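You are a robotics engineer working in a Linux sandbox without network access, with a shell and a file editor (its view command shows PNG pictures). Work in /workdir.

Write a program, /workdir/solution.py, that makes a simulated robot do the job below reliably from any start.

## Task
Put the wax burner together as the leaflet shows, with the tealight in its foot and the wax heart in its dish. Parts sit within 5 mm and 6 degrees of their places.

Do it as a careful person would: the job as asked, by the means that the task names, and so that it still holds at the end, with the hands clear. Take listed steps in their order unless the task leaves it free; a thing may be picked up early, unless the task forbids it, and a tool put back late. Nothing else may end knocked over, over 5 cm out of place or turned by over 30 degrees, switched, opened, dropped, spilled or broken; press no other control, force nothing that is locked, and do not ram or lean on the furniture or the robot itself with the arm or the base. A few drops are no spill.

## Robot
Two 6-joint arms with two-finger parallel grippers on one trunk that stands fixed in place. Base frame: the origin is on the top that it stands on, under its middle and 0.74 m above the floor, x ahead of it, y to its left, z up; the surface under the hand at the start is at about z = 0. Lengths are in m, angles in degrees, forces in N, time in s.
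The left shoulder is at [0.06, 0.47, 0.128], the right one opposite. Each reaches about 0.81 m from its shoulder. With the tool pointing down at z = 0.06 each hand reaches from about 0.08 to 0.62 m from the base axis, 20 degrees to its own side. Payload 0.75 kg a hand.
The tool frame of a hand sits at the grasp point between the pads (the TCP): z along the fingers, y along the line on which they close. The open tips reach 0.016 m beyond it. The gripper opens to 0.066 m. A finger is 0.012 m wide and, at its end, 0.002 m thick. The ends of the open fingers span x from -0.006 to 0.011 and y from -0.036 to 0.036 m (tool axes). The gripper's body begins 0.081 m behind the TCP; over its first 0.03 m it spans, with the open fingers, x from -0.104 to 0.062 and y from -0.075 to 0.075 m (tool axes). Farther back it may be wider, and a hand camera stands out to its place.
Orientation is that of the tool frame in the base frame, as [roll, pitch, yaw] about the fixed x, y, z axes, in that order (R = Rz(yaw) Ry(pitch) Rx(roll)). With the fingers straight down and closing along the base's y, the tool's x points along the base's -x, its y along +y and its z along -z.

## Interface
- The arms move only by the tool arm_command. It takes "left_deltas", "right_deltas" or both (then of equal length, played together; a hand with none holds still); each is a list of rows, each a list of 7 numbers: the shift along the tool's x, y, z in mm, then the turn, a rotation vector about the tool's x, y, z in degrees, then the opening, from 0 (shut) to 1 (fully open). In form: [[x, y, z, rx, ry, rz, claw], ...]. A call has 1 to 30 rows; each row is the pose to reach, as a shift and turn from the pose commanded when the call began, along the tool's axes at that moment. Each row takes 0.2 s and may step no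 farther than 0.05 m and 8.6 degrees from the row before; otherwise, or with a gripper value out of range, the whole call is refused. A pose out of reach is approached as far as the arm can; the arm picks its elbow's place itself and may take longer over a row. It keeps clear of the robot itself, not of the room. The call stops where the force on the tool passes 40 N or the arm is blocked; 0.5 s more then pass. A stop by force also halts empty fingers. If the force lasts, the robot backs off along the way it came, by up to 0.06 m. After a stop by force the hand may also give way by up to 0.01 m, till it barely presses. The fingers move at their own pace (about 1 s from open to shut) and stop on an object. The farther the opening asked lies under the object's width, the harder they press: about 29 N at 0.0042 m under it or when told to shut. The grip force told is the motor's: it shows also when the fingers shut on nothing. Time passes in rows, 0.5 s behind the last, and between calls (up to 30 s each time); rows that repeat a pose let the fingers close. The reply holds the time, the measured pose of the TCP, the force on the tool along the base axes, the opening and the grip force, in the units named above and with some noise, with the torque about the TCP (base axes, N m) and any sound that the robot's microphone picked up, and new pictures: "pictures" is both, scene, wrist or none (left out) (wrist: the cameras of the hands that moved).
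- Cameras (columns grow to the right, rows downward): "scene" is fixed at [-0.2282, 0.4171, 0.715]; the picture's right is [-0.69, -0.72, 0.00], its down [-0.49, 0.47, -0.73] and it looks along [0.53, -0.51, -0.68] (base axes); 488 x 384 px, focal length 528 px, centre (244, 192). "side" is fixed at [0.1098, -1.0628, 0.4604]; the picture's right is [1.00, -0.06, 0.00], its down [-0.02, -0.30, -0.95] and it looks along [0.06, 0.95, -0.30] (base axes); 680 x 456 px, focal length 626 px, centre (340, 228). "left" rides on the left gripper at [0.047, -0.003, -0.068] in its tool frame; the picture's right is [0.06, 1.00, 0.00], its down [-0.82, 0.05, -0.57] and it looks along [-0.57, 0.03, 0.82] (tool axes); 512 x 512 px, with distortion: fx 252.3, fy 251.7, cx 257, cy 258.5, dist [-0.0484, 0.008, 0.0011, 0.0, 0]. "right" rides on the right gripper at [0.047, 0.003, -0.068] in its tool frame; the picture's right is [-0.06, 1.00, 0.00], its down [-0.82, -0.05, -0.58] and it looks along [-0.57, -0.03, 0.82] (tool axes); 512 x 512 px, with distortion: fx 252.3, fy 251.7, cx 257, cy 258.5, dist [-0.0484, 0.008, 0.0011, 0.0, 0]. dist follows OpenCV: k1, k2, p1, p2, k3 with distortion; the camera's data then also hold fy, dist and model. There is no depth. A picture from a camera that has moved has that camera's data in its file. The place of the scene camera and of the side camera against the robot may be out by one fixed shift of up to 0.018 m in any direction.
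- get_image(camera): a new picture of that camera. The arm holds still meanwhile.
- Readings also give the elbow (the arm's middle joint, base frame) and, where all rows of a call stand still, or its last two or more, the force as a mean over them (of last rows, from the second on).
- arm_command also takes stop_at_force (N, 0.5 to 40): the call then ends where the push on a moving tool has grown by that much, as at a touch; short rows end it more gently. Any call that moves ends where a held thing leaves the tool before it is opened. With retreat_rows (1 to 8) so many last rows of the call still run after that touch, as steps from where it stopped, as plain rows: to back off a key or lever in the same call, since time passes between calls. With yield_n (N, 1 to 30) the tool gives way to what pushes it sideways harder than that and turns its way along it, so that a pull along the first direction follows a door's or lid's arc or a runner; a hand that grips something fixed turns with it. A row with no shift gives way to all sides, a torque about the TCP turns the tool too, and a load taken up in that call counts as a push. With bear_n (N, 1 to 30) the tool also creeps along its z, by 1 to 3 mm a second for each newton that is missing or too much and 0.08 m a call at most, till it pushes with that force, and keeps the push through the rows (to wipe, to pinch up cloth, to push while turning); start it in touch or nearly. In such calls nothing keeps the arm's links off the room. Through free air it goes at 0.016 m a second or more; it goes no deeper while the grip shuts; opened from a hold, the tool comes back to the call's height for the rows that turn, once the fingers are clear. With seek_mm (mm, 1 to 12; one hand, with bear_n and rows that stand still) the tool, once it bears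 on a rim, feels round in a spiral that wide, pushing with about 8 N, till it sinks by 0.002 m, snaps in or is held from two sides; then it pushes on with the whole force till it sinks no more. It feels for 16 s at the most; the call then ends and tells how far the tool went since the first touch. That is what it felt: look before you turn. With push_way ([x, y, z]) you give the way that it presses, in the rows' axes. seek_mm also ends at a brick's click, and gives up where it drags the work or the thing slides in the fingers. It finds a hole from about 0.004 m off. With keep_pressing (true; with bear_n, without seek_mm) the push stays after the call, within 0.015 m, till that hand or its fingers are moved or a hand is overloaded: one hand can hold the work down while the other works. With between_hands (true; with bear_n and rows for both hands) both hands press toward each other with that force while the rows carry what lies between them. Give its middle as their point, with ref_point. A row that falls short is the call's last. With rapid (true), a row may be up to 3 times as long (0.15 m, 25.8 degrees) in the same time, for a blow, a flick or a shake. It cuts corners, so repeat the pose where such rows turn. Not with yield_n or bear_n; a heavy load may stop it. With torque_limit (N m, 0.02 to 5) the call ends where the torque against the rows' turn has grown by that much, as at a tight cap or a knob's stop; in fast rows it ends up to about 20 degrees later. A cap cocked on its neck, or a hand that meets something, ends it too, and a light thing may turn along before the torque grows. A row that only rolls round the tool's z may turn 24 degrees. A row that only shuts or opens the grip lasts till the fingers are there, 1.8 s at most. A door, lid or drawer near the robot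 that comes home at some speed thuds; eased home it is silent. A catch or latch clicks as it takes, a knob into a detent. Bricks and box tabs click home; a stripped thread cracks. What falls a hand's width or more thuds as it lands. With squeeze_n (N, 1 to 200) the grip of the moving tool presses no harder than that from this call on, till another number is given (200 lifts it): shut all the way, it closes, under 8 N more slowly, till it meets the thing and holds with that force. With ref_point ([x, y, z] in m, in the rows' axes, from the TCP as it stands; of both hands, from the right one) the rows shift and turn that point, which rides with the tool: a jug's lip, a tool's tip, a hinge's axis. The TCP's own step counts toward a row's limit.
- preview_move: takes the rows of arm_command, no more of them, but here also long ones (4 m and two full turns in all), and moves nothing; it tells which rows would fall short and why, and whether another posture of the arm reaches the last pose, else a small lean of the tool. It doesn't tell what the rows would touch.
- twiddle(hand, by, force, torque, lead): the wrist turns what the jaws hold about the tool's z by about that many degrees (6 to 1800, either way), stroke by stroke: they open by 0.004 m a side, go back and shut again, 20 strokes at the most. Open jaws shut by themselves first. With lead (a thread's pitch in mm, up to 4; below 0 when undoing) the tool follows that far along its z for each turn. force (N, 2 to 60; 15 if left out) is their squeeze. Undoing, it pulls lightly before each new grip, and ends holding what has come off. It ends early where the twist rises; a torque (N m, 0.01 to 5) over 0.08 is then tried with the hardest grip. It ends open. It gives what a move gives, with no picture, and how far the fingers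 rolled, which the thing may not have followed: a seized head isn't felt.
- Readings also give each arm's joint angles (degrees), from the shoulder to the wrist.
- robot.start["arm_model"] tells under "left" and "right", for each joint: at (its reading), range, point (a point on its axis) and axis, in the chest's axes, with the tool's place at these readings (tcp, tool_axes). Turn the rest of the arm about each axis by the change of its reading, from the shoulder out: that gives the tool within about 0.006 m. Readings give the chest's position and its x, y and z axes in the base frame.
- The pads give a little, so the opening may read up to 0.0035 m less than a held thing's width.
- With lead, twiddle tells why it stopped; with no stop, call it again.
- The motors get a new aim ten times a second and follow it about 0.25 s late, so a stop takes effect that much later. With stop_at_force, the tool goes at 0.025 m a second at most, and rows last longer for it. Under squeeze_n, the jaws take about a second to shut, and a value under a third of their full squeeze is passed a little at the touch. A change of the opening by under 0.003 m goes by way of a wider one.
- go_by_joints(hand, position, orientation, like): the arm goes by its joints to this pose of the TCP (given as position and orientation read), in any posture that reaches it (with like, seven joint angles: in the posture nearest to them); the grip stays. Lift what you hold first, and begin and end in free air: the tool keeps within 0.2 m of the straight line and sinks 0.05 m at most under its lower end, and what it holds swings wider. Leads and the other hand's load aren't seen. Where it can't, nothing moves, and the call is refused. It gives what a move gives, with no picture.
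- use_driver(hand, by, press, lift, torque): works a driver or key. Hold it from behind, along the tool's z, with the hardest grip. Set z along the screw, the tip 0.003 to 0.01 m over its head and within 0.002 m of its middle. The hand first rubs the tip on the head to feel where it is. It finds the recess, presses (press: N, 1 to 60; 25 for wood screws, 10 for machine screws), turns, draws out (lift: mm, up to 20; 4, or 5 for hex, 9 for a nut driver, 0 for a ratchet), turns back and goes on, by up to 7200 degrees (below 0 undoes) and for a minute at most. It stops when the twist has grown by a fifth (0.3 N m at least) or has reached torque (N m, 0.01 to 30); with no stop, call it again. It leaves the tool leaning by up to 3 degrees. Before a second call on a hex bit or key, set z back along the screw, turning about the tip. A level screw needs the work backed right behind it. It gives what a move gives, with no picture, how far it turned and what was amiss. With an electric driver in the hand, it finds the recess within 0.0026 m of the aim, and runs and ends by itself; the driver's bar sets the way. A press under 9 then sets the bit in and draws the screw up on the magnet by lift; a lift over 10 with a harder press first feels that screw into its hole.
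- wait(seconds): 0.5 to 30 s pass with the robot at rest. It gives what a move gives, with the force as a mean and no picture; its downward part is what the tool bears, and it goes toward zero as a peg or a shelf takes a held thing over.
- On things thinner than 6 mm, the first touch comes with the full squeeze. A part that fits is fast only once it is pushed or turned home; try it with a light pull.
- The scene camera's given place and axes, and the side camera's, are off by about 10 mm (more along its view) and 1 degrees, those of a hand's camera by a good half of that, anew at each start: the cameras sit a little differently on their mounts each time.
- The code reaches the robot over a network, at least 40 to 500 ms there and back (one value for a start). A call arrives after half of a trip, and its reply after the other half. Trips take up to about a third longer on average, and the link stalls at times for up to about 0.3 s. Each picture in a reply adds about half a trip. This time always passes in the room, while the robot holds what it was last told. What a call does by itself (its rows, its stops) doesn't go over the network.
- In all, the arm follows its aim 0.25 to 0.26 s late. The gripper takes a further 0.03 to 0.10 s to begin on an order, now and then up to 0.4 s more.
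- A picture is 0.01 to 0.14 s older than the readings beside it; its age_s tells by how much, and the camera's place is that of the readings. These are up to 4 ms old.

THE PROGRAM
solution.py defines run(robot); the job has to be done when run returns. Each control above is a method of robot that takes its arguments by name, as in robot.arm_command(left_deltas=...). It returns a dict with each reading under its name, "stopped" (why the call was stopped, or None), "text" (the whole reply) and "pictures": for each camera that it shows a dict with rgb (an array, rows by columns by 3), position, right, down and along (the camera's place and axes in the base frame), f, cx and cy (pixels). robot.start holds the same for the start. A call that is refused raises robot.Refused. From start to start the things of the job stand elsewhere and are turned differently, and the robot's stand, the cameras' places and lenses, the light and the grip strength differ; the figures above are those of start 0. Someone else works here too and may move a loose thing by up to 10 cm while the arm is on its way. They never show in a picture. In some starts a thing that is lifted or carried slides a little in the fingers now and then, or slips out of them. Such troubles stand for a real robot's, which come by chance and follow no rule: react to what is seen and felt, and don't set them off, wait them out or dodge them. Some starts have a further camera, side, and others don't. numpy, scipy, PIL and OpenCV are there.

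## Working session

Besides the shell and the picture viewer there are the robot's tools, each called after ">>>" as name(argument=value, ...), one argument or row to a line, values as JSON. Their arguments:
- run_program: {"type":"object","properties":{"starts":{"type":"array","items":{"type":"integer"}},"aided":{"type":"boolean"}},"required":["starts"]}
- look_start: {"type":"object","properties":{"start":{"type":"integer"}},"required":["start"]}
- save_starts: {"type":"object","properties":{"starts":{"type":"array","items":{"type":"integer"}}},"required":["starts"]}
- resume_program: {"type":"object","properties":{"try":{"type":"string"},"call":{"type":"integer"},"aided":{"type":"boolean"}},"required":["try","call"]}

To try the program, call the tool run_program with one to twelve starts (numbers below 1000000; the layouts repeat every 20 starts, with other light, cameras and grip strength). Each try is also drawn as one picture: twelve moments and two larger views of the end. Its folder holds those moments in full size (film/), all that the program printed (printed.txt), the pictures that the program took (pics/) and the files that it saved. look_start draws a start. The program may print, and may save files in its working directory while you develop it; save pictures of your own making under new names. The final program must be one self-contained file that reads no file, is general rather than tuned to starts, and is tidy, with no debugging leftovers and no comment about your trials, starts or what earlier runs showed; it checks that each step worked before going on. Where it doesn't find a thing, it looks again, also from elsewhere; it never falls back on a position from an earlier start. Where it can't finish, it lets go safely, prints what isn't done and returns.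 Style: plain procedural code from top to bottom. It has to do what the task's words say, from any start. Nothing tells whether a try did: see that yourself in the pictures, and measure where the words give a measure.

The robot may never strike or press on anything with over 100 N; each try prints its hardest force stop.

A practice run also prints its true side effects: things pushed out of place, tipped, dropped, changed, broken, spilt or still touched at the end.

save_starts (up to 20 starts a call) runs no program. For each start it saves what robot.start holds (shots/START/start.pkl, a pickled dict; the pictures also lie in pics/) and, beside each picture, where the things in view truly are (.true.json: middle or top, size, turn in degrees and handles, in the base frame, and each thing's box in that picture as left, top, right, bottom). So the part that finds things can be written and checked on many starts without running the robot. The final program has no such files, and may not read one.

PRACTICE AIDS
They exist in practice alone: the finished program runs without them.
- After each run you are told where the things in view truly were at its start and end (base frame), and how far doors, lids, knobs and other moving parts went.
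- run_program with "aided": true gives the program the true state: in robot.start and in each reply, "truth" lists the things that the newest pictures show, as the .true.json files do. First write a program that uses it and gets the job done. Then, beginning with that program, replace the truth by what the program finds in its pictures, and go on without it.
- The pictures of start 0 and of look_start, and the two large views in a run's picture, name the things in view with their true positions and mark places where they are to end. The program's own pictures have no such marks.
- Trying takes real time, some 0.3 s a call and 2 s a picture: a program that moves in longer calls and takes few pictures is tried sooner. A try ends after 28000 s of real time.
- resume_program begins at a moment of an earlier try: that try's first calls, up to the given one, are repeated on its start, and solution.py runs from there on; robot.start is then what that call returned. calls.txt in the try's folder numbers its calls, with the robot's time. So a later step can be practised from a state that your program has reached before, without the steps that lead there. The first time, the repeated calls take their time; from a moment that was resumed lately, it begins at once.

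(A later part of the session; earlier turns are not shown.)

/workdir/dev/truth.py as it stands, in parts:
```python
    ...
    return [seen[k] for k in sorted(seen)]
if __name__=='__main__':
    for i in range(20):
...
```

```bash
cd /workdir; cat > dev/lib0.py <<'E'
import numpy as np, pickle, os, sys
from scipy.spatial.transform import Rotation as Rot
DOWN=np.diag([-1.,1,-1])
S={}
LOG=[]
def Rz(a): return Rot.from_euler('z',a,degrees=True).as_matrix()
def Ry(a): return Rot.from_euler('y',a,degrees=True).as_matrix()
def Rx(a): return Rot.from_euler('x',a,degrees=True).as_matrix()
def begin(robot):
    S['robot']=robot; S['r']=robot.start; S['claw']={'left':1.,'right':1.}
def pose(h,r=None):
    r=r or S['r']
    return np.array(r[h+'_position']),Rot.from_euler('xyz',r[h+'_orientation'],degrees=True).as_matrix()
def cmd(h,rows,**k):
    r=S['robot'].arm_command(**{h+'_deltas':[[float(v) for v in x] for x in rows]},**k)
    S['r']=r; LOG.append((h,rows,k,r))
    if r['stopped']: print('STOPPED',r['stopped'])
    return r
def shift(h,dp,dR=None,step=0.03,hold=0,**k):
    p,R=pose(h)
    d=R.T@np.array(dp)*1000
    rv=np.zeros(3) if dR is None else R.T@Rot.from_matrix(dR).as_rotvec(degrees=True)
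    n=int(max(1,np.ceil(np.linalg.norm(dp)/step),np.ceil(np.linalg.norm(rv)/8)))
    rows=[list(d*i/n)+list(rv*i/n)+[S['claw'][h]] for i in range(1,n+1)]
    rows+=[rows[-1]]*hold
    return cmd(h,rows,**k)
def goto(h,p,R,**k):
    p0,R0=pose(h)
    r=shift(h,np.array(p)-p0,R@R0.T,**k)
    p1,R1=pose(h)
    print(h,'goto',np.round(p,3),'err',np.round((p1-p)*1000,1),np.round(Rot.from_matrix(R1@R.T).as_rotvec(degrees=True),1),'F',r[h+'_ft_force'],'q',r[h+'_joint angles'])
    return r
def snap(c):
    r=S['robot'].get_image(camera=c); LOG.append((c,None,None,r)); return r
def end():
    pickle.dump(LOG,open('log.pkl','wb'))
E
cat > dev/exp1.py <<'E'
def run(robot):
    begin(robot)
    print(os.getcwd(),sys.version,os.listdir('.'))
    print(robot.start.get('truth'))
    print([a for a in dir(robot) if not a.startswith('_')])
    goto('right',[0.25,-0.25,0.22],DOWN)
    goto('left',[0.28,0.05,0.22],Ry(-25)@DOWN); r=snap('left'); print(r.keys(), r['text'])
    goto('left',[0.273,0.04,0.15],DOWN); snap('left')
    goto('left',[0.273,0.04,0.08],DOWN); snap('left')
    goto('left',[0.25,0.08,0.06],DOWN); snap('left')
    goto('left',[0.25,0.08,0.18],DOWN)
    goto('left',[0.203,0.225,0.18],DOWN); snap('left')
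    goto('left',[0.203,0.225,0.135],DOWN); snap('left')
    goto('left',[0.323,0.225,0.15],DOWN); snap('left')
    goto('left',[0.323,0.225,0.07],DOWN); snap('left')
    r=goto('left',[0.3,0.3,0.25],DOWN)
    print(r['text'])
    goto('right',[0.27,-0.19,0.07],DOWN); snap('right')
    goto('right',[0.25,-0.15,0.15],Rz(90)@DOWN); snap('right')
    goto('right',[0.24,0.12,0.09],Rz(110)@Ry(-35)@DOWN); snap('right')
    snap('side');snap('scene')
    end()
E
cat dev/lib0.py dev/exp1.py > solution.py
```

```text
(no output)
```

>>> run_program(
  starts=[0],
  aided=true,
)

```text
start 0: the program ran to its end; ended at 27 s after 27 calls; force stops 0; side effects: none; picture: runs/002_start0/film.png
truly, at the start (base frame, m): white tealight middle [0.28, -0.239, 0.017], turned 4.0 degrees; brass leg middle [0.203, 0.17, 0.058], turned -90.0 degrees; brass leg middle [0.203, 0.225, 0.058], turned -90.0 degrees; brass leg middle [0.203, 0.28, 0.058], turned -90.0 degrees; wooden ring middle [0.323, 0.225, 0.027], turned -60.0 degrees; green wax dish middle [0.289, -0.161, 0.024], turned 91.0 degrees; large pink wax heart middle [0.163, -0.039, 0.017], turned -38.0 degrees; burner foot middle [0.273, 0.04, 0.02], turned -90.0 degrees; wax burner board middle [0.273, 0.04, 0.013], turned -90.0 degrees; wax burner leaflet middle [0.531, 0.049, 0.133], turned -91.0 degrees
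truly, at the end (base frame, m): white tealight middle [0.28, -0.239, 0.017], turned 4.0 degrees; brass leg middle [0.203, 0.17, 0.058], turned -90.0 degrees; brass leg middle [0.203, 0.225, 0.058], turned -90.0 degrees; brass leg middle [0.203, 0.28, 0.058], turned -90.0 degrees; wooden ring middle [0.323, 0.225, 0.027], turned -60.0 degrees; green wax dish middle [0.289, -0.161, 0.024], turned 91.0 degrees; large pink wax heart middle [0.163, -0.039, 0.017], turned -38.0 degrees; burner foot middle [0.273, 0.04, 0.02], turned -90.0 degrees; wax burner board middle [0.273, 0.04, 0.013], turned -90.0 degrees; wax burner leaflet middle [0.531, 0.049, 0.133], turned -91.0 degrees
6  0.6 -0.2] F [-0.8, 4.4, -0.4] q [72.4, 16.3, 0.0, 73.1, -23.5, 83.8, 73.1]
dict_keys(['stopped', 'text', 'taken', 'truth', 'pictures']) taken
left goto [0.273 0.04  0.15 ] err [ 6.7 -0.4  0.7] [-0.5 -1.1  0.3] F [-2.6, 4.9, -1.2] q [63.2, 25.1, 0.0, 69.5, -0.7, 84.5, 63.5]
left goto [0.273 0.04  0.08 ] err [-0.3 -2.2  4.9] [-0.4 -0.   0.1] F [1.0, -0.8, 2.0] q [63.7, 27.6, 0.0, 78.1, 0.2, 73.9, 63.7]
left goto [0.25 0.08 0.06] err [-0.9 -0.5 -7.2] [0.3 0.2 0.6] F [3.2, -5.1, 3.5] q [64.1, 21.6, 0.0, 94.6, 0.1, 64.1, 64.6]
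left goto [0.25 0.08 0.18] err [ -1.9   4.  -10. ] [ 1.4  0.8 -0.9] F [0.5, -1.4, -1.9] q [64.0, 15.3, 0.0, 80.8, 0.1, 85.5, 63.0]
left goto [0.203 0.225 0.18 ] err [-0.8 -2.7  5.6] [-1.  -0.5  0.1] F [1.5, -2.7, 1.3] q [60.1, -13.9, 0.0, 113.1, 0.1, 79.7, 60.1]
left goto [0.203 0.225 0.135] err [ 1.3 -0.3  5.8] [-0.9 -0.4 -0. ] F [-0.5, -0.7, 2.2] q [59.4, -12.0, 0.0, 120.1, 0.1, 70.9, 59.3]
left goto [0.323 0.225 0.15 ] err [-3.6  4.3 -5.9] [0.3 0.4 0.2] F [-2.1, 2.3, -1.3] q [42.8, 1.5, 0.0, 104.5, 0.2, 74.5, 43.0]
left goto [0.323 0.225 0.07 ] err [ 4.4 -4.4  6.3] [-0.4 -0.3 -0.2] F [0.2, -1.1, 1.3] q [42.9, 7.7, 0.0, 110.4, 0.2, 61.5, 42.6]
left goto [0.3  0.3  0.25] err [ 1.5 -3.3 -9.7] [0.8 1.  0.1] F [1.0, 0.0, -1.7] q [35.7, -10.9, 0.0, 99.7, -0.1, 92.5, 35.8]
clock: 18.4
left_position: [0.3015, 0.2967, 0.2403]
left_orientation: [179.2, -1.0, -179.9]
left_ft_force: [1.0, 0.0, -1.7]
left_wrist_torque: [-0.12, -0.08, -0.01]
left_gripper_width: 0.0661
left_gripper_force: 0.0
left_joint angles: [35.7, -10.9, 0.0, 99.7, -0.1, 92.5, 35.8]
left_elbow: [0.0625, 0.4671, 0.4344]
right_position: [0.2522, -0.2509, 0.2192]
right_orientation: [179.9, 0.0, 179.8]
right_ft_force: [0.9, 1.3, -0.2]
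right_wrist_torque: [-0.02, 0.02, -0.01]
right_gripper_width: 0.0663
right_gripper_force: 0.0
right_joint angles: [48.7, -12.8, 0.0, 105.6, 0.1, 87.2, 48.8]
right_elbow: [0.0536, -0.4764, 0.4342]
left joints allow a turn about the tool's z of: [210.0, -140.0]
chest position: [0.0, -0.0002, 0.128]
chest axes: [[1.0, 0.0, 0.0], [0.0, 1.0, 0.0], [0.0, 0.0, 1.0]]
right goto [ 0.27 -0.19  0.07] err [-1.9  3.9  5.4] [ 0.7 -0.5  0. ] F [1.0, 0.4, 2.0] q [53.7, 5.3, 0.0, 113.8, 0.0, 60.0, 53.7]
right goto [ 0.25 -0.15  0.15] err [ -0.1  -6.6 -12. ] [-1.6  0.9 -0.1] F [-0.3, 0.3, -3.0] q [58.9, 4.9, 0.0, 101.4, -0.1, 75.6, -31.0]
right goto [0.24 0.12 0.09] err [ 1.4  0.6 11.6] [ 0.2 -0.7  0.3] F [-2.6, -5.6, 0.2] q [65.6, 39.2, 0.0, 61.8, 28.4, 55.8, -56.3]
```

```bash
cd /workdir; ls -la runs/002_start0 runs/002_start0/pics; head -c 2500 runs/002_start0/printed.txt; echo; head -5 runs/002_start0/calls.txt | cut -c1-300
cat > dev/tile.py <<'E'
import sys,cv2,numpy as np,os
def tile(files,out,cols=4,size=512):
    ims=[]
    for f in files:
        im=cv2.imread(f) if isinstance(f,str) else f
        s=size/max(im.shape[:2]); im=cv2.resize(im,None,fx=s,fy=s,interpolation=cv2.INTER_AREA if s<1 else cv2.INTER_CUBIC)
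        c=np.zeros((size,size,3),np.uint8); c[:im.shape[0],:im.shape[1]]=im[:size,:size]
        if isinstance(f,str): cv2.putText(c,os.path.basename(f)[:-4],(5,size-8),0,0.5,(0,255,255),1)
        ims.append(c)
    while len(ims)%cols: ims.append(np.zeros_like(ims[0]))
    cv2.imwrite(out,np.vstack([np.hstack(ims[i:i+cols]) for i in range(0,len(ims),cols)]))
if __name__=='__main__':
    tile(sys.argv[3:],'/workdir/tmp/t.png',int(sys.argv[1]),int(sys.argv[2]))
E
python3 dev/tile.py 4 500 $(ls runs/002_start0/pics/*.png | grep -v 000_ | head -12)
```

```text
runs/002_start0:
total 11092
drwxr-xr-x 4 agent agent     4096 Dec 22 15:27 .
drwxr-xr-x 3 agent agent     4096 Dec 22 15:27 ..
-rw-r--r-- 1 agent agent      550 Jan  1  1970 calls.txt
drwxr-xr-x 2 agent agent     4096 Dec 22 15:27 film
-rw-r--r-- 1 agent agent  1093812 Jan  1  1970 film.png
-rw-r--r-- 1 agent agent 10226661 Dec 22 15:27 log.pkl
drwxr-xr-x 2 agent agent     4096 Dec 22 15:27 pics
-rw-r--r-- 1 agent agent     4264 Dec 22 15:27 printed.txt
-rw-r--r-- 1 agent agent     2598 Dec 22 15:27 solution.py

runs/002_start0/pics:
total 5380
drwxr-xr-x 2 agent agent   4096 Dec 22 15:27 .
drwxr-xr-x 4 agent agent   4096 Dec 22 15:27 ..
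-rw-r--r-- 1 agent agent    271 Jan  1  1970 000_left.json
-rw-r--r-- 1 agent agent 311886 Jan  1  1970 000_left.png
-rw-r--r-- 1 agent agent    274 Jan  1  1970 000_right.json
-rw-r--r-- 1 agent agent 324547 Jan  1  1970 000_right.png
-rw-r--r-- 1 agent agent    199 Jan  1  1970 000_scene.json
-rw-r--r-- 1 agent agent 276173 Jan  1  1970 000_scene.png
-rw-r--r-- 1 agent agent    199 Jan  1  1970 000_side.json
-rw-r--r-- 1 agent agent 396435 Jan  1  1970 000_side.png
-rw-r--r-- 1 agent agent    270 Jan  1  1970 003_left.json
-rw-r--r-- 1 agent agent 316769 Jan  1  1970 003_left.png
-rw-r--r-- 1 agent agent    272 Jan  1  1970 006_left.json
-rw-r--r-- 1 agent agent 319532 Jan  1  1970 006_left.png
-rw-r--r-- 1 agent agent    273 Jan  1  1970 008_left.json
-rw-r--r-- 1 agent agent 310401 Jan  1  1970 008_left.png
-rw-r--r-- 1 agent agent    270 Jan  1  1970 010_left.json
-rw-r--r-- 1 agent agent 305320 Jan  1  1970 010_left.png
-rw-r--r-- 1 agent agent    272 Jan  1  1970 014_left.json
-rw-r--r-- 1 agent agent 315597 Jan  1  1970 014_left.png
-rw-r--r-- 1 agent agent    272 Jan  1  1970 016_left.json
-rw-r--r-- 1 agent agent 315540 Jan  1  1970 016_left.png
-rw-r--r-- 1 agent agent    270 Jan  1  1970 018_left.json
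-rw-r--r-- 1 agent agent 303504 Jan  1  1970 018_left.png
-rw-r--r-- 1 agent agent    273 Jan  1  1970 020_left.json
-rw-r--r-- 1 agent agent 302547 Jan  1  1970 020_left.png
-rw-r--r-- 1 agent agent    273 Jan  1  1970 024_right.json
-rw-r--r-- 1 agent agent 301115 Jan  1  1970 024_right.png
-rw-r--r-- 1 agent agent    271 Jan  1  1970 027_right.json
-rw-r--r-- 1 agent agent 317961 Jan  1  1970 027_right.png
-rw-r--r-- 1 agent agent    272 Jan  1  1970 029_right.json
-rw-r--r-- 1 agent agent 305380 Jan  1  1970 029_right.png
-rw-r--r-- 1 agent agent    199 Jan  1  1970 030_side.json
-rw-r--r-- 1 agent agent 392957 Jan  1  1970 030_side.png
-rw-r--r-- 1 agent agent    199 Jan  1  1970 031_scene.json
-rw-r--r-- 1 agent agent 275740 Jan  1  1970 031_scene.png
/workdir/runs/002_start0 3.13.15 (main, Aug  5 2026, 12:25:43) [GCC 15.3.0] ['.link', 'solution.py', 'printed.txt', 'pics']
[{'name': 'white tealight', 'centre': [0.28, -0.239, 0.017], 'size': [0.038, 0.038, 0.016], 'yaw': 4.0, 'tilt': 0, 'foot_top_z': [0.009, 0.025]}, {'name': 'brass leg', 'centre': [0.203, 0.17, 0.058], 'size': [0.01, 0.01, 0.096], 'yaw': -90.0, 'tilt': 0, 'foot_top_z': [0.01, 0.106]}, {'name': 'brass leg', 'centre': [0.203, 0.225, 0.058], 'size': [0.01, 0.01, 0.096], 'yaw': -90.0, 'tilt': 0, 'foot_top_z': [0.01, 0.106]}, {'name': 'brass leg', 'centre': [0.203, 0.28, 0.058], 'size': [0.01, 0.01, 0.096], 'yaw': -90.0, 'tilt': 0, 'foot_top_z': [0.01, 0.106]}, {'name': 'wooden ring', 'centre': [0.323, 0.225, 0.027], 'size': [0.112, 0.112, 0.008], 'yaw': -60.0, 'tilt': 0, 'foot_top_z': [0.023, 0.031]}, {'name': 'green wax dish', 'centre': [0.289, -0.161, 0.024], 'size': [0.084, 0.084, 0.029], 'yaw': 91.0, 'tilt': 0, 'foot_top_z': [0.009, 0.038]}, {'name': 'large pink wax heart', 'centre': [0.163, -0.039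, 0.017], 'size': [0.035, 0.03, 0.016], 'yaw': -38.0, 'tilt': 0, 'foot_top_z': [0.009, 0.025]}, {'name': 'burner foot', 'centre': [0.273, 0.04, 0.02], 'size': [0.124, 0.124, 0.022], 'yaw': -90.0, 'tilt': 0, 'foot_top_z': [0.009, 0.031]}, {'name': 'wax burner board', 'centre': [0.273, 0.04, 0.013], 'size': [0.6, 0.26, 0.026], 'yaw': -90.0, 'tilt': 0, 'foot_top_z': [0.0, 0.026]}, {'name': 'wax burner leaflet', 'centre': [0.531, 0.049, 0.133], 'size': [0.42, 0.193, 0.265], 'yaw': -91.0, 'tilt': 0, 'foot_top_z': [0.0, 0.265]}]
['Refused', 'start']
right goto [ 0.25 -0.25  0.22] err [3.4 0.6 0.3] [ 0.   0.1 -0.2] F [3.0, 2.8, 1.8] q [48.7, -12.4, 0.0, 105.0, 0.2, 87.5, 48.8]
left goto [0.28 0.05 0.22] err [-3.8  1.   0.8] [ 0.6  0.6 -0.2] F [-0.8, 4.4, -0.4] q [72.4, 16.3, 0.0, 73.1, -23.5, 83.8, 73.1]
dict_keys(['stopped', 'text', 'taken', 'truth', 'pictures']) taken
left goto [0.273 0.04  0.15 ] err [ 6.7 -0.4  0.7] [-0.5 -1.1  0.3] F [-2.6, 4.9, -1.2] q [63.2, 25.1, 0.0, 69.5, -0.7, 84.5, 63.5]
left goto [0.273 0.04  0.08 ] err [-0.3 -2.2  4.9] [-0.4 -0.   0.1] F [1.0, -0.8, 2.0] q [63.7, 27.6, 0.0, 78.1, 0.2, 73.9, 63.7]
left goto [0.25 0.08 0.06] err [-0.9 -0.5 -7.2] [0.3 0.2 0.6] F [3.2, -5.1, 3.5] q [64.1, 21.6, 0.0, 94.6, 0.1, 64.1, 64.6]
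left goto [0.25 0.08 0.18] err [ -1.9   4.  -10. ] [ 1.4  0.8 -0.9] F [0.5, -1.4, -1.9] q [64.0, 15.3, 0.0, 80.8, 0.1, 85.5, 63.0]
left goto [0.203 0.225 0.18 ] err [-0.8 -2.7  5.6] [-1.  -0.5  0.1] F [1.5
1 2.2 s arm_command
2 4.3 s arm_command
3 4.4 s get_image
4 5.9 s arm_command
5 6.0 s get_image
```

View /workdir/tmp/t.png

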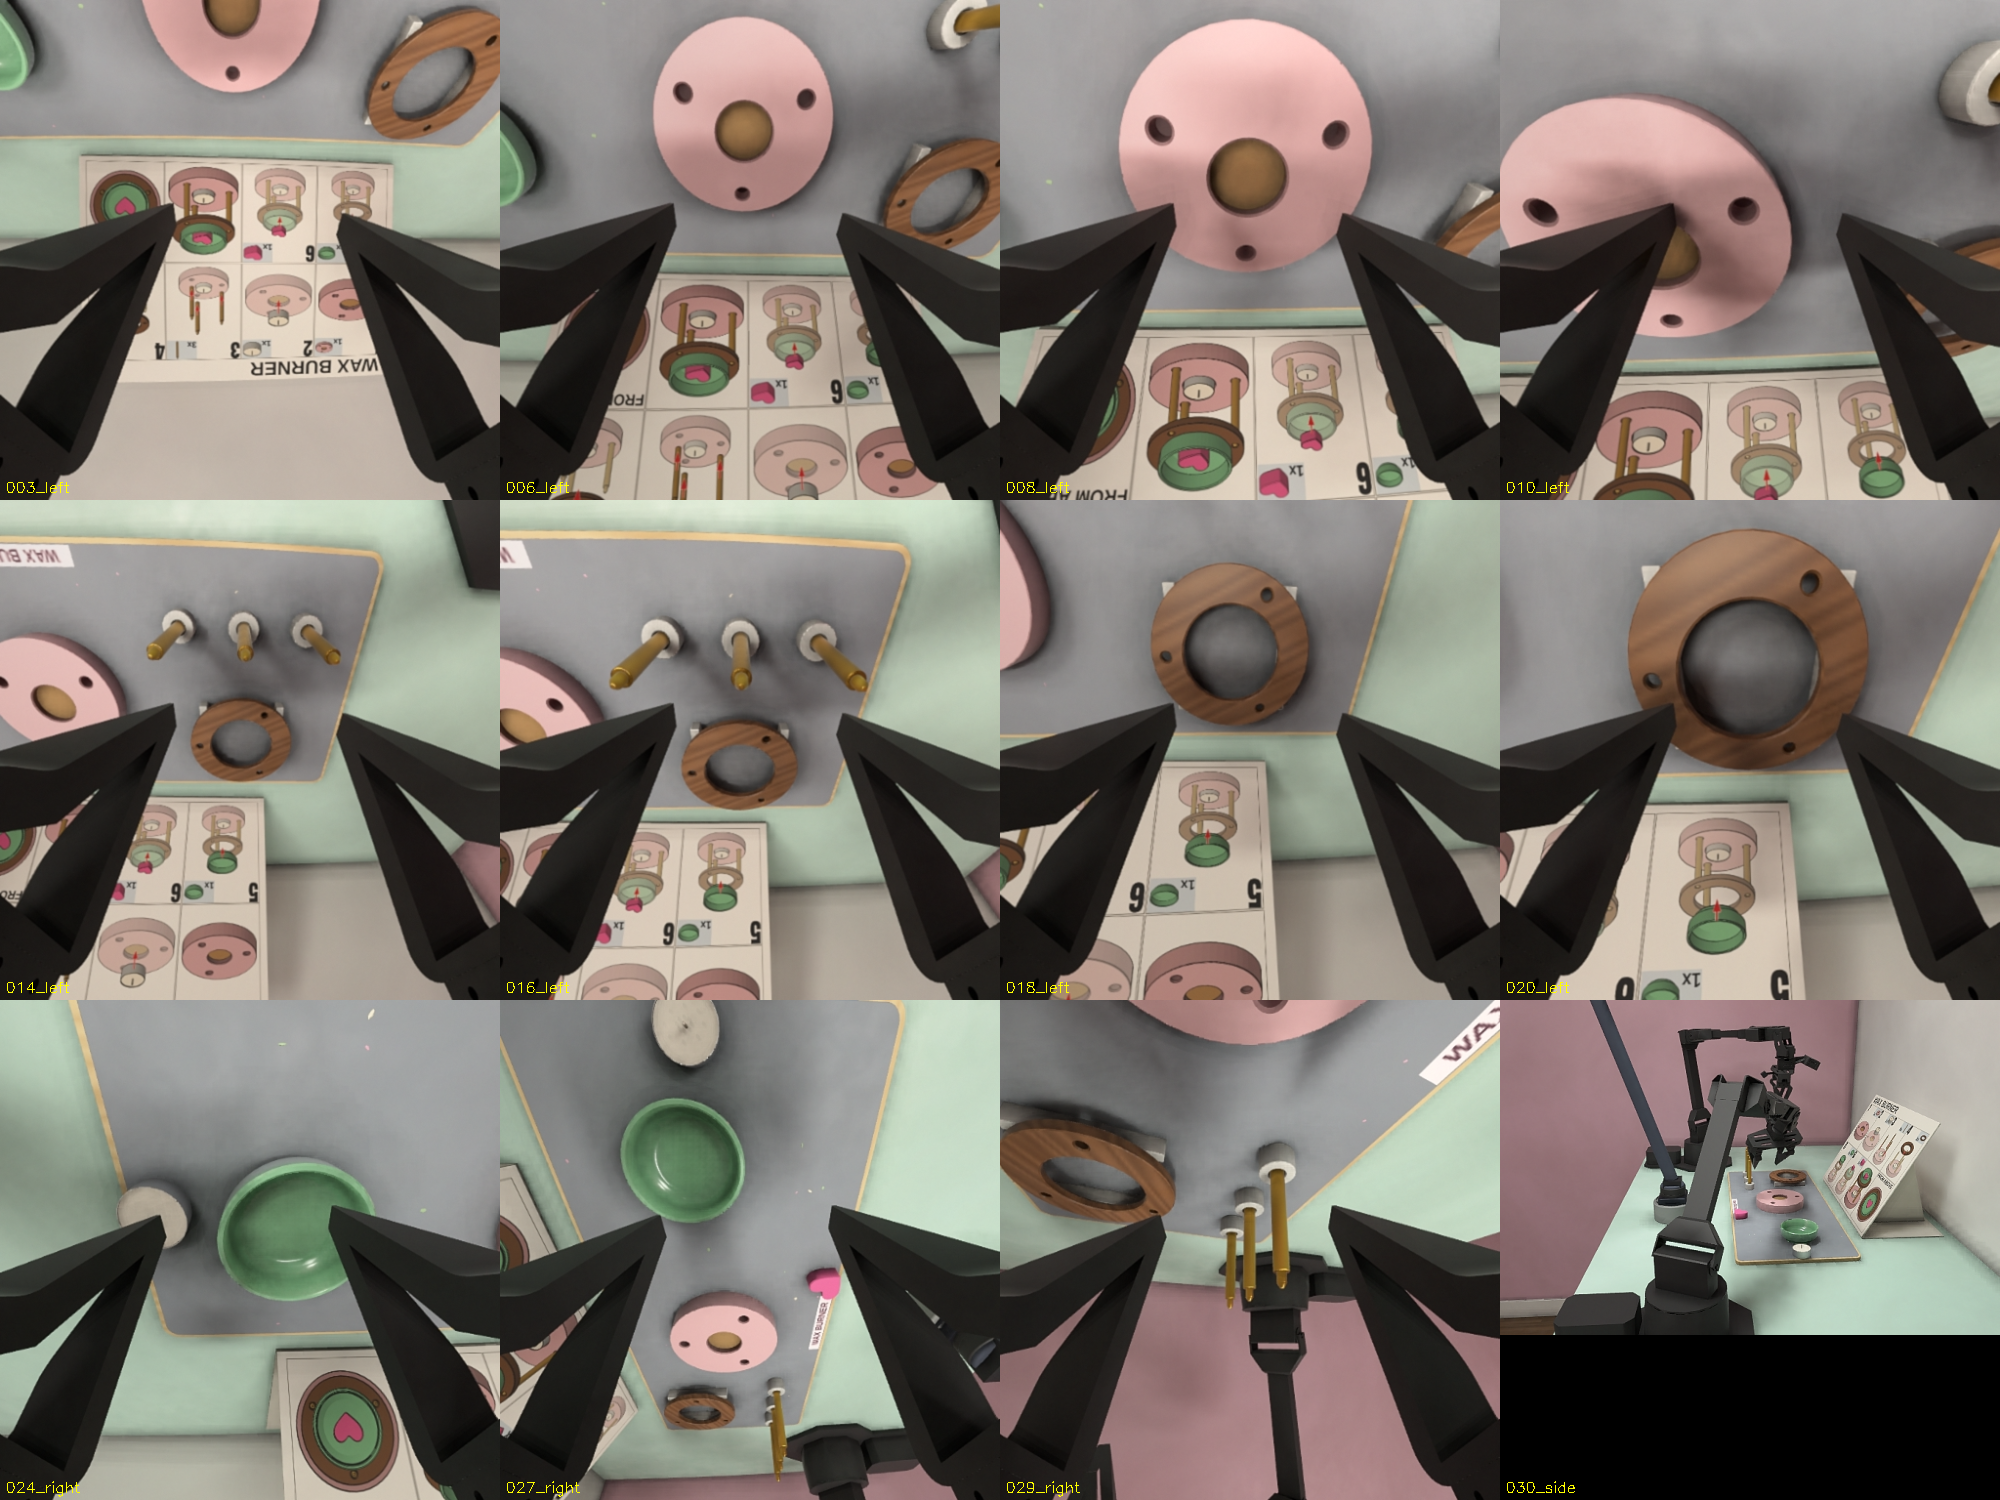

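```bash
cd /workdir; cat > dev/crop.py <<'E'
import sys,cv2,numpy as np
from tile import tile
ims=[]
for a in sys.argv[3:]:
    f,x,y,r=a.split(':'); x,y,r=int(x),int(y),int(r)
    im=cv2.copyMakeBorder(cv2.imread(f),r,r,r,r,0)
    ims.append(im[y:y+2*r,x:x+2*r])
tile(ims,'/workdir/tmp/t.png',int(sys.argv[1]),int(sys.argv[2]))
E
P=runs/002_start0/pics; python3 dev/crop.py 3 480 $P/029_right.png:275:280:40 $P/029_right.png:280:175:40 $P/010_left.png:215:235:60 $P/016_left.png:150:160:50 $P/020_left.png:325:95:50 $P/016_left.png:390:70:50
python3 - <<'E'
import pickle,numpy as np
from scipy.spatial.transform import Rotation as Rot
for i in range(0,20,3):
    s=pickle.load(open(f'/workdir/shots/{i}/start.pkl','rb'))
    for h in ('left','right'):
        p=s['pictures'][h]; R=Rot.from_euler('xyz',s[h+'_orientation'],degrees=True).as_matrix()
        print(i,h,p['f'],p['fy'],p['cx'],p['cy'],p['dist'],np.round(R.T@(p['position']-s[h+'_position'])*1000,1),np.round(R.T@p['along'],3),np.round(R.T@p['right'],3),s['arm_model'][h]['point'][1],s['chest position'])
E
```

```text
0 left 252.3 251.7 257.0 258.5 [-0.0484  0.008   0.0011  0.      0.    ] [ 47.5  -3.  -67.6] [-0.574  0.035  0.818] [ 0.06   0.998 -0.001] [0.06, 0.47, 0.0] [0.0, -0.0002, 0.128]
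0 right 252.3 251.7 257.0 258.5 [-0.0484  0.008   0.0011  0.      0.    ] [ 47.2   2.8 -66.7] [-0.574 -0.035  0.818] [-0.061  0.998 -0.   ] [0.06, -0.47, 0.0] [0.0, -0.0002, 0.128]
3 left 252.3 251.7 257.0 258.5 [-0.0484  0.008   0.0011  0.      0.    ] [ 47.2  -3.  -67.8] [-0.574  0.035  0.818] [ 0.06   0.998 -0.001] [0.06, 0.47, 0.0] [-0.0, 0.0001, 0.1279]
3 right 252.3 251.7 257.0 258.5 [-0.0484  0.008   0.0011  0.      0.    ] [ 47.2   2.7 -67.3] [-0.574 -0.033  0.818] [-0.059  0.998 -0.001] [0.06, -0.47, 0.0] [-0.0, 0.0001, 0.1279]
6 left 252.3 251.7 257.0 258.5 [-0.0484  0.008   0.0011  0.      0.    ] [ 46.9  -3.  -68. ] [-0.574  0.035  0.818] [ 0.059  0.998 -0.001] [0.06, 0.47, 0.0] [-0.0001, 0.0001, 0.1279]
6 right 252.3 251.7 257.0 258.5 [-0.0484  0.008   0.0011  0.      0.    ] [ 47.1   2.6 -67.1] [-0.574 -0.034  0.818] [-0.06   0.998 -0.001] [0.06, -0.47, 0.0] [-0.0001, 0.0001, 0.1279]
9 left 252.3 251.7 257.0 258.5 [-0.0484  0.008   0.0011  0.      0.    ] [ 47.1  -2.8 -67.7] [-0.574  0.035  0.818] [ 0.06   0.998 -0.   ] [0.06, 0.47, 0.0] [-0.0, 0.0001, 0.128]
9 right 252.3 251.7 257.0 258.5 [-0.0484  0.008   0.0011  0.      0.    ] [ 47.1   2.7 -67.2] [-0.574 -0.035  0.818] [-0.06   0.998  0.001] [0.06, -0.47, 0.0] [-0.0, 0.0001, 0.128]
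12 left 252.3 251.7 257.0 258.5 [-0.0484  0.008   0.0011  0.      0.    ] [ 46.5  -2.9 -68. ] [-0.572  0.036  0.819] [ 0.06   0.998 -0.002] [0.06, 0.47, 0.0] [-0.0, -0.0002, 0.1279]
12 right 252.3 251.7 257.0 258.5 [-0.0484  0.008   0.0011  0.      0.    ] [ 47.2   2.7 -67.3] [-0.574 -0.034  0.818] [-0.06   0.998 -0.001] [0.06, -0.47, 0.0] [-0.0, -0.0002, 0.1279]
15 left 252.3 251.7 257.0 258.5 [-0.0484  0.008   0.0011  0.      0.    ] [ 46.8  -3.1 -68. ] [-0.574  0.035  0.818] [ 0.061  0.998 -0.   ] [0.06, 0.47, 0.0] [0.0001, -0.0002, 0.128]
15 right 252.3 251.7 257.0 258.5 [-0.0484  0.008   0.0011  0.      0.    ] [ 47.1   2.7 -67.6] [-0.575 -0.034  0.818] [-0.06   0.998 -0.   ] [0.06, -0.47, 0.0] [0.0001, -0.0002, 0.128]
18 left 252.3 251.7 257.0 258.5 [-0.0484  0.008   0.0011  0.      0.    ] [ 47.1  -2.7 -67.7] [-0.575  0.036  0.818] [ 0.06   0.998 -0.003] [0.06, 0.47, 0.0] [-0.0, -0.0001, 0.1281]
18 right 252.3 251.7 257.0 258.5 [-0.0484  0.008   0.0011  0.      0.    ] [ 46.9   3.1 -67.2] [-0.575 -0.033  0.817] [-0.06   0.998 -0.002] [0.06, -0.47, 0.0] [-0.0, -0.0001, 0.1281]
```

View /workdir/tmp/t.png

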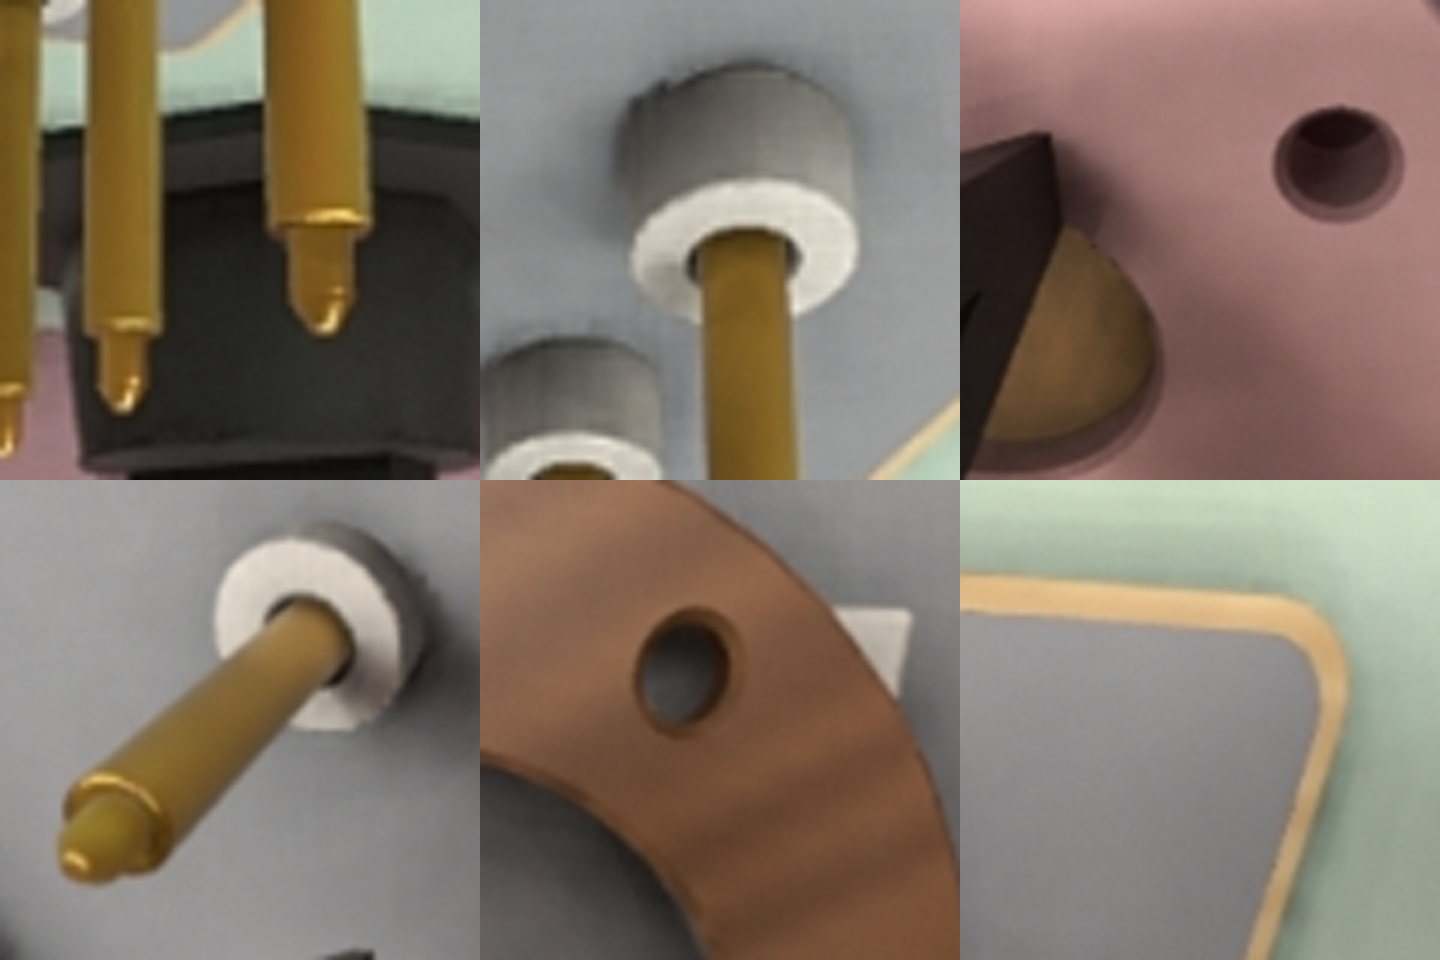

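```bash
cd /workdir; cat > dev/kin0.py <<'E'
J6=[0,1,3,4,5,6]
def rot(v):
    return Rot.from_rotvec(v).as_matrix()
def rvec(R):
    return Rot.from_matrix(R).as_rotvec()
def make_model(start,h):
    m=start['arm_model'][h]; c=np.array(start['chest position'])
    return dict(at=np.radians(m['at'])[J6],pt=np.array(m['point'])[J6]+c,ax=np.array([np.array(m['axis'][j])/np.linalg.norm(m['axis'][j]) for j in J6]),p=np.array(m['tcp'])+c,R=Rot.from_matrix(np.array(m['tool_axes']).T).as_matrix(),lim=np.radians(m['range'])[J6])
def fk(m,q):
    R=np.eye(3);t=np.zeros(3);A=[];P=[]
    for j in range(6):
        A.append(R@m['ax'][j]);P.append(R@m['pt'][j]+t)
        Rj=rot(m['ax'][j]*(q[j]-m['at'][j])); t=t+R@(m['pt'][j]-Rj@m['pt'][j]); R=R@Rj
    p=R@m['p']+t;A=np.array(A)
    return p,R@m['R'],np.vstack([np.cross(A,p-np.array(P)).T,A.T])
def ik(m,p,R,q):
    q=np.array(q,float)
    for i in range(30):
        p1,R1,J=fk(m,q); e=np.r_[p-p1,rvec(R@R1.T)]
        if abs(e).max()<1e-7:break
        d=np.linalg.solve(J.T@J+1e-6*np.eye(6),J.T@e); q+=d*min(1,0.3/abs(d).max())
    return q
E
cat > dev/exp2.py <<'E'
def run(robot):
    begin(robot)
    h='left'; m=make_model(robot.start,h)
    C=list(pose(h))
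    def qm(): return ik(m,*pose(h),np.radians(S['r'][h+'_joint angles'])[J6])
    def send(poses,**k):
        rows=[list(C[1].T@(p-C[0])*1000)+list(np.degrees(rvec(C[1].T@R)))+[1] for p,R in poses]
        r=cmd(h,rows,**k); C[:]=poses[-1]; return r
    def rep(tag):
        q=qm(); qc=ik(m,*C,q); r=S['r']; J=fk(m,q)[2]
        tau=J.T@np.r_[r[h+'_ft_force'],r[h+'_wrist_torque']]
        print(tag,r['clock'],'q-qc',np.round(np.degrees(q-qc),2),'tau',np.round(tau,2),'dp',np.round((pose(h)[0]-C[0])*1000,1),'qik-q',np.round(np.degrees(q)-np.array(r[h+'_joint angles'])[J6],1))
    np.set_printoptions(suppress=True,linewidth=200)
    rep('start')
    S['r']=robot.wait(seconds=20); rep('wait')
    print(robot.preview_move(left_deltas=[[0,0,10,0,0,0,1]]))
    print(robot.preview_move(left_deltas=[[-600,0,10,0,0,0,1]]))
    goto('right',[0.25,-0.3,0.22],DOWN)
    p1=np.array([0.26,0.06,0.2]);R1=Rz(-60)@Ry(-20)@DOWN
    p0,R0=C
    send([(p0+(p1-p0)*s,rot(rvec(R1@R0.T)*s)@R0) for s in np.linspace(0,1,11)[1:]]); rep('moved')
    for t in (0.5,0.5,1,2,4,8,16,30,30): S['r']=robot.wait(seconds=t); rep('wait')
    q0=ik(m,*C,qm())
    for a in [0.25,0.5,0.75,1,1.25,1.5,2,3,2.75,2.5,2.25,2,1.75,1.5,1,0,-2]:
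        send([fk(m,q0+np.radians(a)*np.array([1,-1,1,1,1,1]))[:2]]); rep('step %5.2f'%a)
    send([fk(m,q0+np.radians(a)*np.array([1,-1,1,1,1,1]))[:2] for a in [0,1.5,1.5,-1.2,-1.2,1,1,-.8,-.8,.6,.6,-.45,-.45,.3,.3,-.15,0]]); rep('dither')
    for t in (2,30): S['r']=robot.wait(seconds=t); rep('wait')
    send([fk(m,q0+np.radians(a)*np.array([1,-1,1,1,1,1]))[:2] for a in [1,2,3]]); rep('go')
    send([fk(m,q0+np.radians(a)*np.array([1,-1,1,1,1,1]))[:2] for a in -np.array([-1.5,0,1.5,1.5,-1.2,-1.2,1,1,-.8,-.8,.6,.6,-.45,-.45,.3,.3,-.15,0])]); rep('dither')
    print(S['r']['text'])
    end()
E
cat dev/lib0.py dev/kin0.py dev/exp2.py > solution.py
```

```text
(no output)
```

>>> run_program(
  starts=[0,1],
  aided=true,
)

```text
start 0: the program ran to its end; ended at 181 s after 36 calls; force stops 0; side effects: none; picture: runs/003_start0/film.png
truly, at the start (base frame, m): white tealight middle [0.28, -0.239, 0.017], turned 4.0 degrees; brass leg middle [0.203, 0.17, 0.058], turned -90.0 degrees; brass leg middle [0.203, 0.225, 0.058], turned -90.0 degrees; brass leg middle [0.203, 0.28, 0.058], turned -90.0 degrees; wooden ring middle [0.323, 0.225, 0.027], turned -60.0 degrees; green wax dish middle [0.289, -0.161, 0.024], turned 91.0 degrees; large pink wax heart middle [0.163, -0.039, 0.017], turned -38.0 degrees; burner foot middle [0.273, 0.04, 0.02], turned -90.0 degrees; wax burner board middle [0.273, 0.04, 0.013], turned -90.0 degrees; wax burner leaflet middle [0.531, 0.049, 0.133], turned -91.0 degrees
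truly, at the end (base frame, m): white tealight middle [0.28, -0.239, 0.017], turned 4.0 degrees; brass leg middle [0.203, 0.17, 0.058], turned -90.0 degrees; brass leg middle [0.203, 0.225, 0.058], turned -90.0 degrees; brass leg middle [0.203, 0.28, 0.058], turned -90.0 degrees; wooden ring middle [0.323, 0.225, 0.027], turned -60.0 degrees; green wax dish middle [0.289, -0.161, 0.024], turned 91.0 degrees; large pink wax heart middle [0.163, -0.039, 0.017], turned -38.0 degrees; burner foot middle [0.273, 0.04, 0.02], turned -90.0 degrees; wax burner board middle [0.273, 0.04, 0.013], turned -90.0 degrees; wax burner leaflet middle [0.531, 0.049, 0.133], turned -91.0 degrees
.00 133.7 q-qc [ 0.29 -0.15  0.22 -0.23  0.5   0.24] tau [-0.03  0.63  1.42 -0.02  0.81  0.01] dp [-2.5  1.9 -0.8] qik-q [-0.  -0.   0.1 -0.   0.  -0. ]
step  1.75 134.5 q-qc [ 0.25 -0.2   0.43 -0.19  0.54  0.2 ] tau [ 0.13 -0.    1.08  0.1   0.86  0.03] dp [-2.7  2.9 -1.7] qik-q [-0.  -0.1  0.1  0.1 -0.1 -0. ]
step  1.50 135.4 q-qc [ 0.29 -0.33  0.54 -0.04  0.13  0.17] tau [ 0.1  -0.1   0.51  0.07  0.47  0.  ] dp [-3.1  1.8 -0.9] qik-q [-0.  -0.   0.1 -0.  -0.   0. ]
step  1.00 136.2 q-qc [ 0.02 -0.25  0.48 -0.05  0.28  0.04] tau [-0.13  0.11  1.14  0.02  0.87  0.04] dp [-1.2  2.8 -1.4] qik-q [-0.  -0.1  0.1  0.1 -0.1 -0.1]
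step  0.00 137.0 q-qc [ 0.01 -0.33  0.51 -0.13  0.44  0.26] tau [0.   0.37 1.26 0.05 0.82 0.01] dp [-1.3  3.6 -1.1] qik-q [-0.  -0.   0.1  0.1 -0.  -0. ]
step -2.00 137.9 q-qc [-0.05 -0.13  0.39 -0.06  0.4   0.13] tau [0.31 0.28 1.61 0.24 1.14 0.04] dp [-0.8  2.9 -2. ] qik-q [ 0.  -0.   0.1  0.1 -0.1  0.1]
dither 142.0 q-qc [ 0.14  0.52  0.05 -0.31  0.26  0.29] tau [ 0.12  0.12 -0.04  0.05 -0.02 -0.  ] dp [-0.3  0.3 -4.7] qik-q [-0.1 -0.1  0.1  0.  -0.1 -0.1]
wait 144.6 q-qc [ 0.14  0.56 -0.04 -0.31  0.31  0.28] tau [ 0.19 -0.13 -0.1   0.11  0.02  0.02] dp [-0.2  0.1 -4.5] qik-q [-0.1 -0.   0.   0.   0.1 -0.1]
wait 175.2 q-qc [ 0.14  0.44 -0.07 -0.34  0.16  0.29] tau [ 0.11  0.28  0.17  0.06  0.03 -0.01] dp [ 0.1 -0.3 -3.2] qik-q [-0.1 -0.   0.1 -0.   0.  -0.1]
go 176.6 q-qc [ 0.3   0.64  0.05 -0.76 -0.23  0.44] tau [-0.07 -0.2  -1.51 -0.05 -1.04 -0.01] dp [ 0.7 -1.2 -4.9] qik-q [-0.  -0.   0.1 -0.  -0.1  0.1]
dither 180.9 q-qc [ 0.24  0.47 -0.03 -0.5   0.3   0.27] tau [ 0.14  0.16  0.24  0.03  0.05 -0.01] dp [-0.4  0.1 -3.9] qik-q [-0.1  0.   0.   0.   0.   0. ]
clock: 180.9
left_position: [0.2596, 0.0601, 0.1961]
left_orientation: [179.5, 19.3, 119.8]
left_ft_force: [-0.5, 0.3, -0.6]
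left_wrist_torque: [-0.06, -0.07, 0.0]
left_gripper_width: 0.0661
left_gripper_force: 0.0
left_joint angles: [65.0, 6.3, 0.0, 90.4, -2.3, 64.1, 5.4]
left_elbow: [0.1014, 0.3847, 0.4207]
right_position: [0.2506, -0.3005, 0.2179]
right_orientation: [179.6, 0.3, 180.0]
right_ft_force: [-0.3, 0.3, -0.2]
right_wrist_torque: [0.03, -0.04, 0.03]
right_gripper_width: 0.0663
right_gripper_force: 0.0
right_joint angles: [41.5, -19.9, 0.0, 112.4, 0.2, 87.1, 41.5]
right_elbow: [0.0244, -0.5009, 0.4304]
left joints allow a turn about the tool's z of: [180.0, -170.0]
chest position: [0.0, -0.0002, 0.128]
chest axes: [[1.0, 0.0, 0.0], [0.0, 1.0, 0.0], [0.0, 0.0, 1.0]]

start 1: the program ran to its end; ended at 184 s after 36 calls; force stops 0; side effects: none; picture: runs/003_start1/film.png
truly, at the start (base frame, m): white tealight middle [0.343, 0.104, 0.017], turned 64.0 degrees; brass leg middle [0.153, 0.17, 0.058], turned -90.0 degrees; brass leg middle [0.153, 0.225, 0.058], turned -90.0 degrees; brass leg middle [0.153, 0.28, 0.058], turned -90.0 degrees; wooden ring middle [0.273, 0.225, 0.027], turned -60.0 degrees; green wax dish middle [0.232, -0.267, 0.022], turned -147.0 degrees; large pink wax heart middle [0.113, -0.216, 0.017], turned 121.0 degrees; wax burner leaflet middle [0.483, 0.04, 0.133], turned -90.0 degrees; burner foot middle [0.223, 0.04, 0.02], turned -90.0 degrees; wax burner board middle [0.223, 0.04, 0.013], turned -90.0 degrees
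truly, at the end (base frame, m): white tealight middle [0.343, 0.104, 0.017], turned 64.0 degrees; brass leg middle [0.153, 0.17, 0.058], turned -90.0 degrees; brass leg middle [0.153, 0.225, 0.058], turned -90.0 degrees; brass leg middle [0.153, 0.28, 0.058], turned -90.0 degrees; wooden ring middle [0.273, 0.225, 0.027], turned -60.0 degrees; green wax dish middle [0.232, -0.267, 0.022], turned -147.0 degrees; large pink wax heart middle [0.113, -0.216, 0.017], turned 121.0 degrees; burner foot middle [0.223, 0.04, 0.02], turned -90.0 degrees; wax burner board middle [0.223, 0.04, 0.013], turned -90.0 degrees; wax burner leaflet middle [0.483, 0.04, 0.133], turned -90.0 degrees
00 136.0 q-qc [ 0.38 -0.16  0.78 -0.49  0.09  0.54] tau [-0.09  0.25  1.2   0.01  0.87  0.04] dp [-2.6  2.7 -3.7] qik-q [-0.  -0.1  0.  -0.1 -0.1 -0. ]
step  1.75 136.9 q-qc [ 0.31 -0.3   0.67 -0.67  0.05  0.34] tau [0.05 0.29 1.11 0.08 0.73 0.01] dp [-1.5  2.8 -1.9] qik-q [-0.   0.1 -0.   0.  -0.  -0.1]
step  1.50 137.8 q-qc [ 0.29 -0.21  0.49 -0.56  0.32  0.39] tau [0.22 0.17 1.39 0.12 0.94 0.03] dp [-1.7  2.7 -1.8] qik-q [-0.  -0.  -0.1 -0.  -0.   0. ]
step  1.00 138.8 q-qc [ 0.38 -0.25  0.48 -0.5   0.42  0.58] tau [ 0.4   0.63  1.49  0.21  0.89 -0.  ] dp [-2.7  2.6 -1.5] qik-q [ 0.1 -0.   0.  -0.1 -0.   0. ]
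step  0.00 139.7 q-qc [ 0.35 -0.05  0.45 -0.42  0.45  0.62] tau [ 0.45 -0.08  1.11  0.23  0.9   0.01] dp [-2.7  2.3 -2.9] qik-q [ 0.1  0.1 -0.1 -0.   0.   0.1]
step -2.00 140.6 q-qc [ 0.22 -0.13  0.48 -0.35  0.45  0.7 ] tau [-0.62 -0.1   1.27 -0.17  1.05 -0.01] dp [-2.1  2.7 -2.6] qik-q [ 0.   0.1 -0.1 -0.   0.  -0. ]
dither 144.8 q-qc [ 0.14  0.59  0.1  -0.4   0.05  0.23] tau [-0.22  0.31  0.27 -0.05  0.03  0.04] dp [ 0.2 -0.1 -5.3] qik-q [ 0.   0.1 -0.1  0.   0.  -0. ]
wait 147.5 q-qc [ 0.14  0.54  0.1  -0.41 -0.01  0.23] tau [-0.16  0.27 -0.09 -0.04 -0.2   0.  ] dp [ 0.3 -0.2 -4.9] qik-q [ 0.   0.   0.1  0.  -0.  -0. ]
wait 178.2 q-qc [ 0.15  0.37  0.04 -0.47  0.03  0.36] tau [-0.03 -0.48 -0.59 -0.07 -0.24 -0.02] dp [ 0.3 -0.1 -3.2] qik-q [ 0.1  0.1 -0.1 -0.1 -0.   0.1]
go 179.5 q-qc [ 0.18  0.94 -0.17 -0.74 -0.4   0.32] tau [ 0.41 -0.19 -1.55  0.11 -1.1  -0.04] dp [ 2.1 -2.5 -5.7] qik-q [-0.   0.  -0.   0.1 -0.  -0. ]
dither 183.9 q-qc [ 0.09  0.32 -0.02 -0.6   0.05  0.17] tau [-0.23 -0.22 -0.39 -0.1  -0.13 -0.04] dp [ 1.2  0.2 -2.4] qik-q [-0.   0.  -0.1  0.   0.  -0.1]
clock: 183.9
left_position: [0.2612, 0.0602, 0.1976]
left_orientation: [179.4, 19.7, 119.8]
left_ft_force: [0.9, -0.5, 0.8]
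left_wrist_torque: [0.07, 0.05, -0.04]
left_gripper_width: 0.0659
left_gripper_force: 0.1
left_joint angles: [64.8, 6.2, 0.0, 90.4, -2.4, 63.9, 5.4]
left_elbow: [0.0991, 0.3884, 0.421]
right_position: [0.2489, -0.3002, 0.2207]
right_orientation: [179.6, 0.3, 179.7]
right_ft_force: [0.3, 0.7, 0.9]
right_wrist_torque: [-0.02, 0.01, -0.01]
right_gripper_width: 0.0659
right_gripper_force: 0.0
right_joint angles: [41.9, -20.2, 0.0, 112.0, 0.1, 87.7, 42.1]
right_elbow: [0.0239, -0.5022, 0.4299]
left joints allow a turn about the tool's z of: [180.0, -170.0]
chest position: [-0.0001, 0.0001, 0.1281]
chest axes: [[1.0, 0.0, 0.0], [0.0, 1.0, 0.0], [0.0, 0.0, 1.0]]
```

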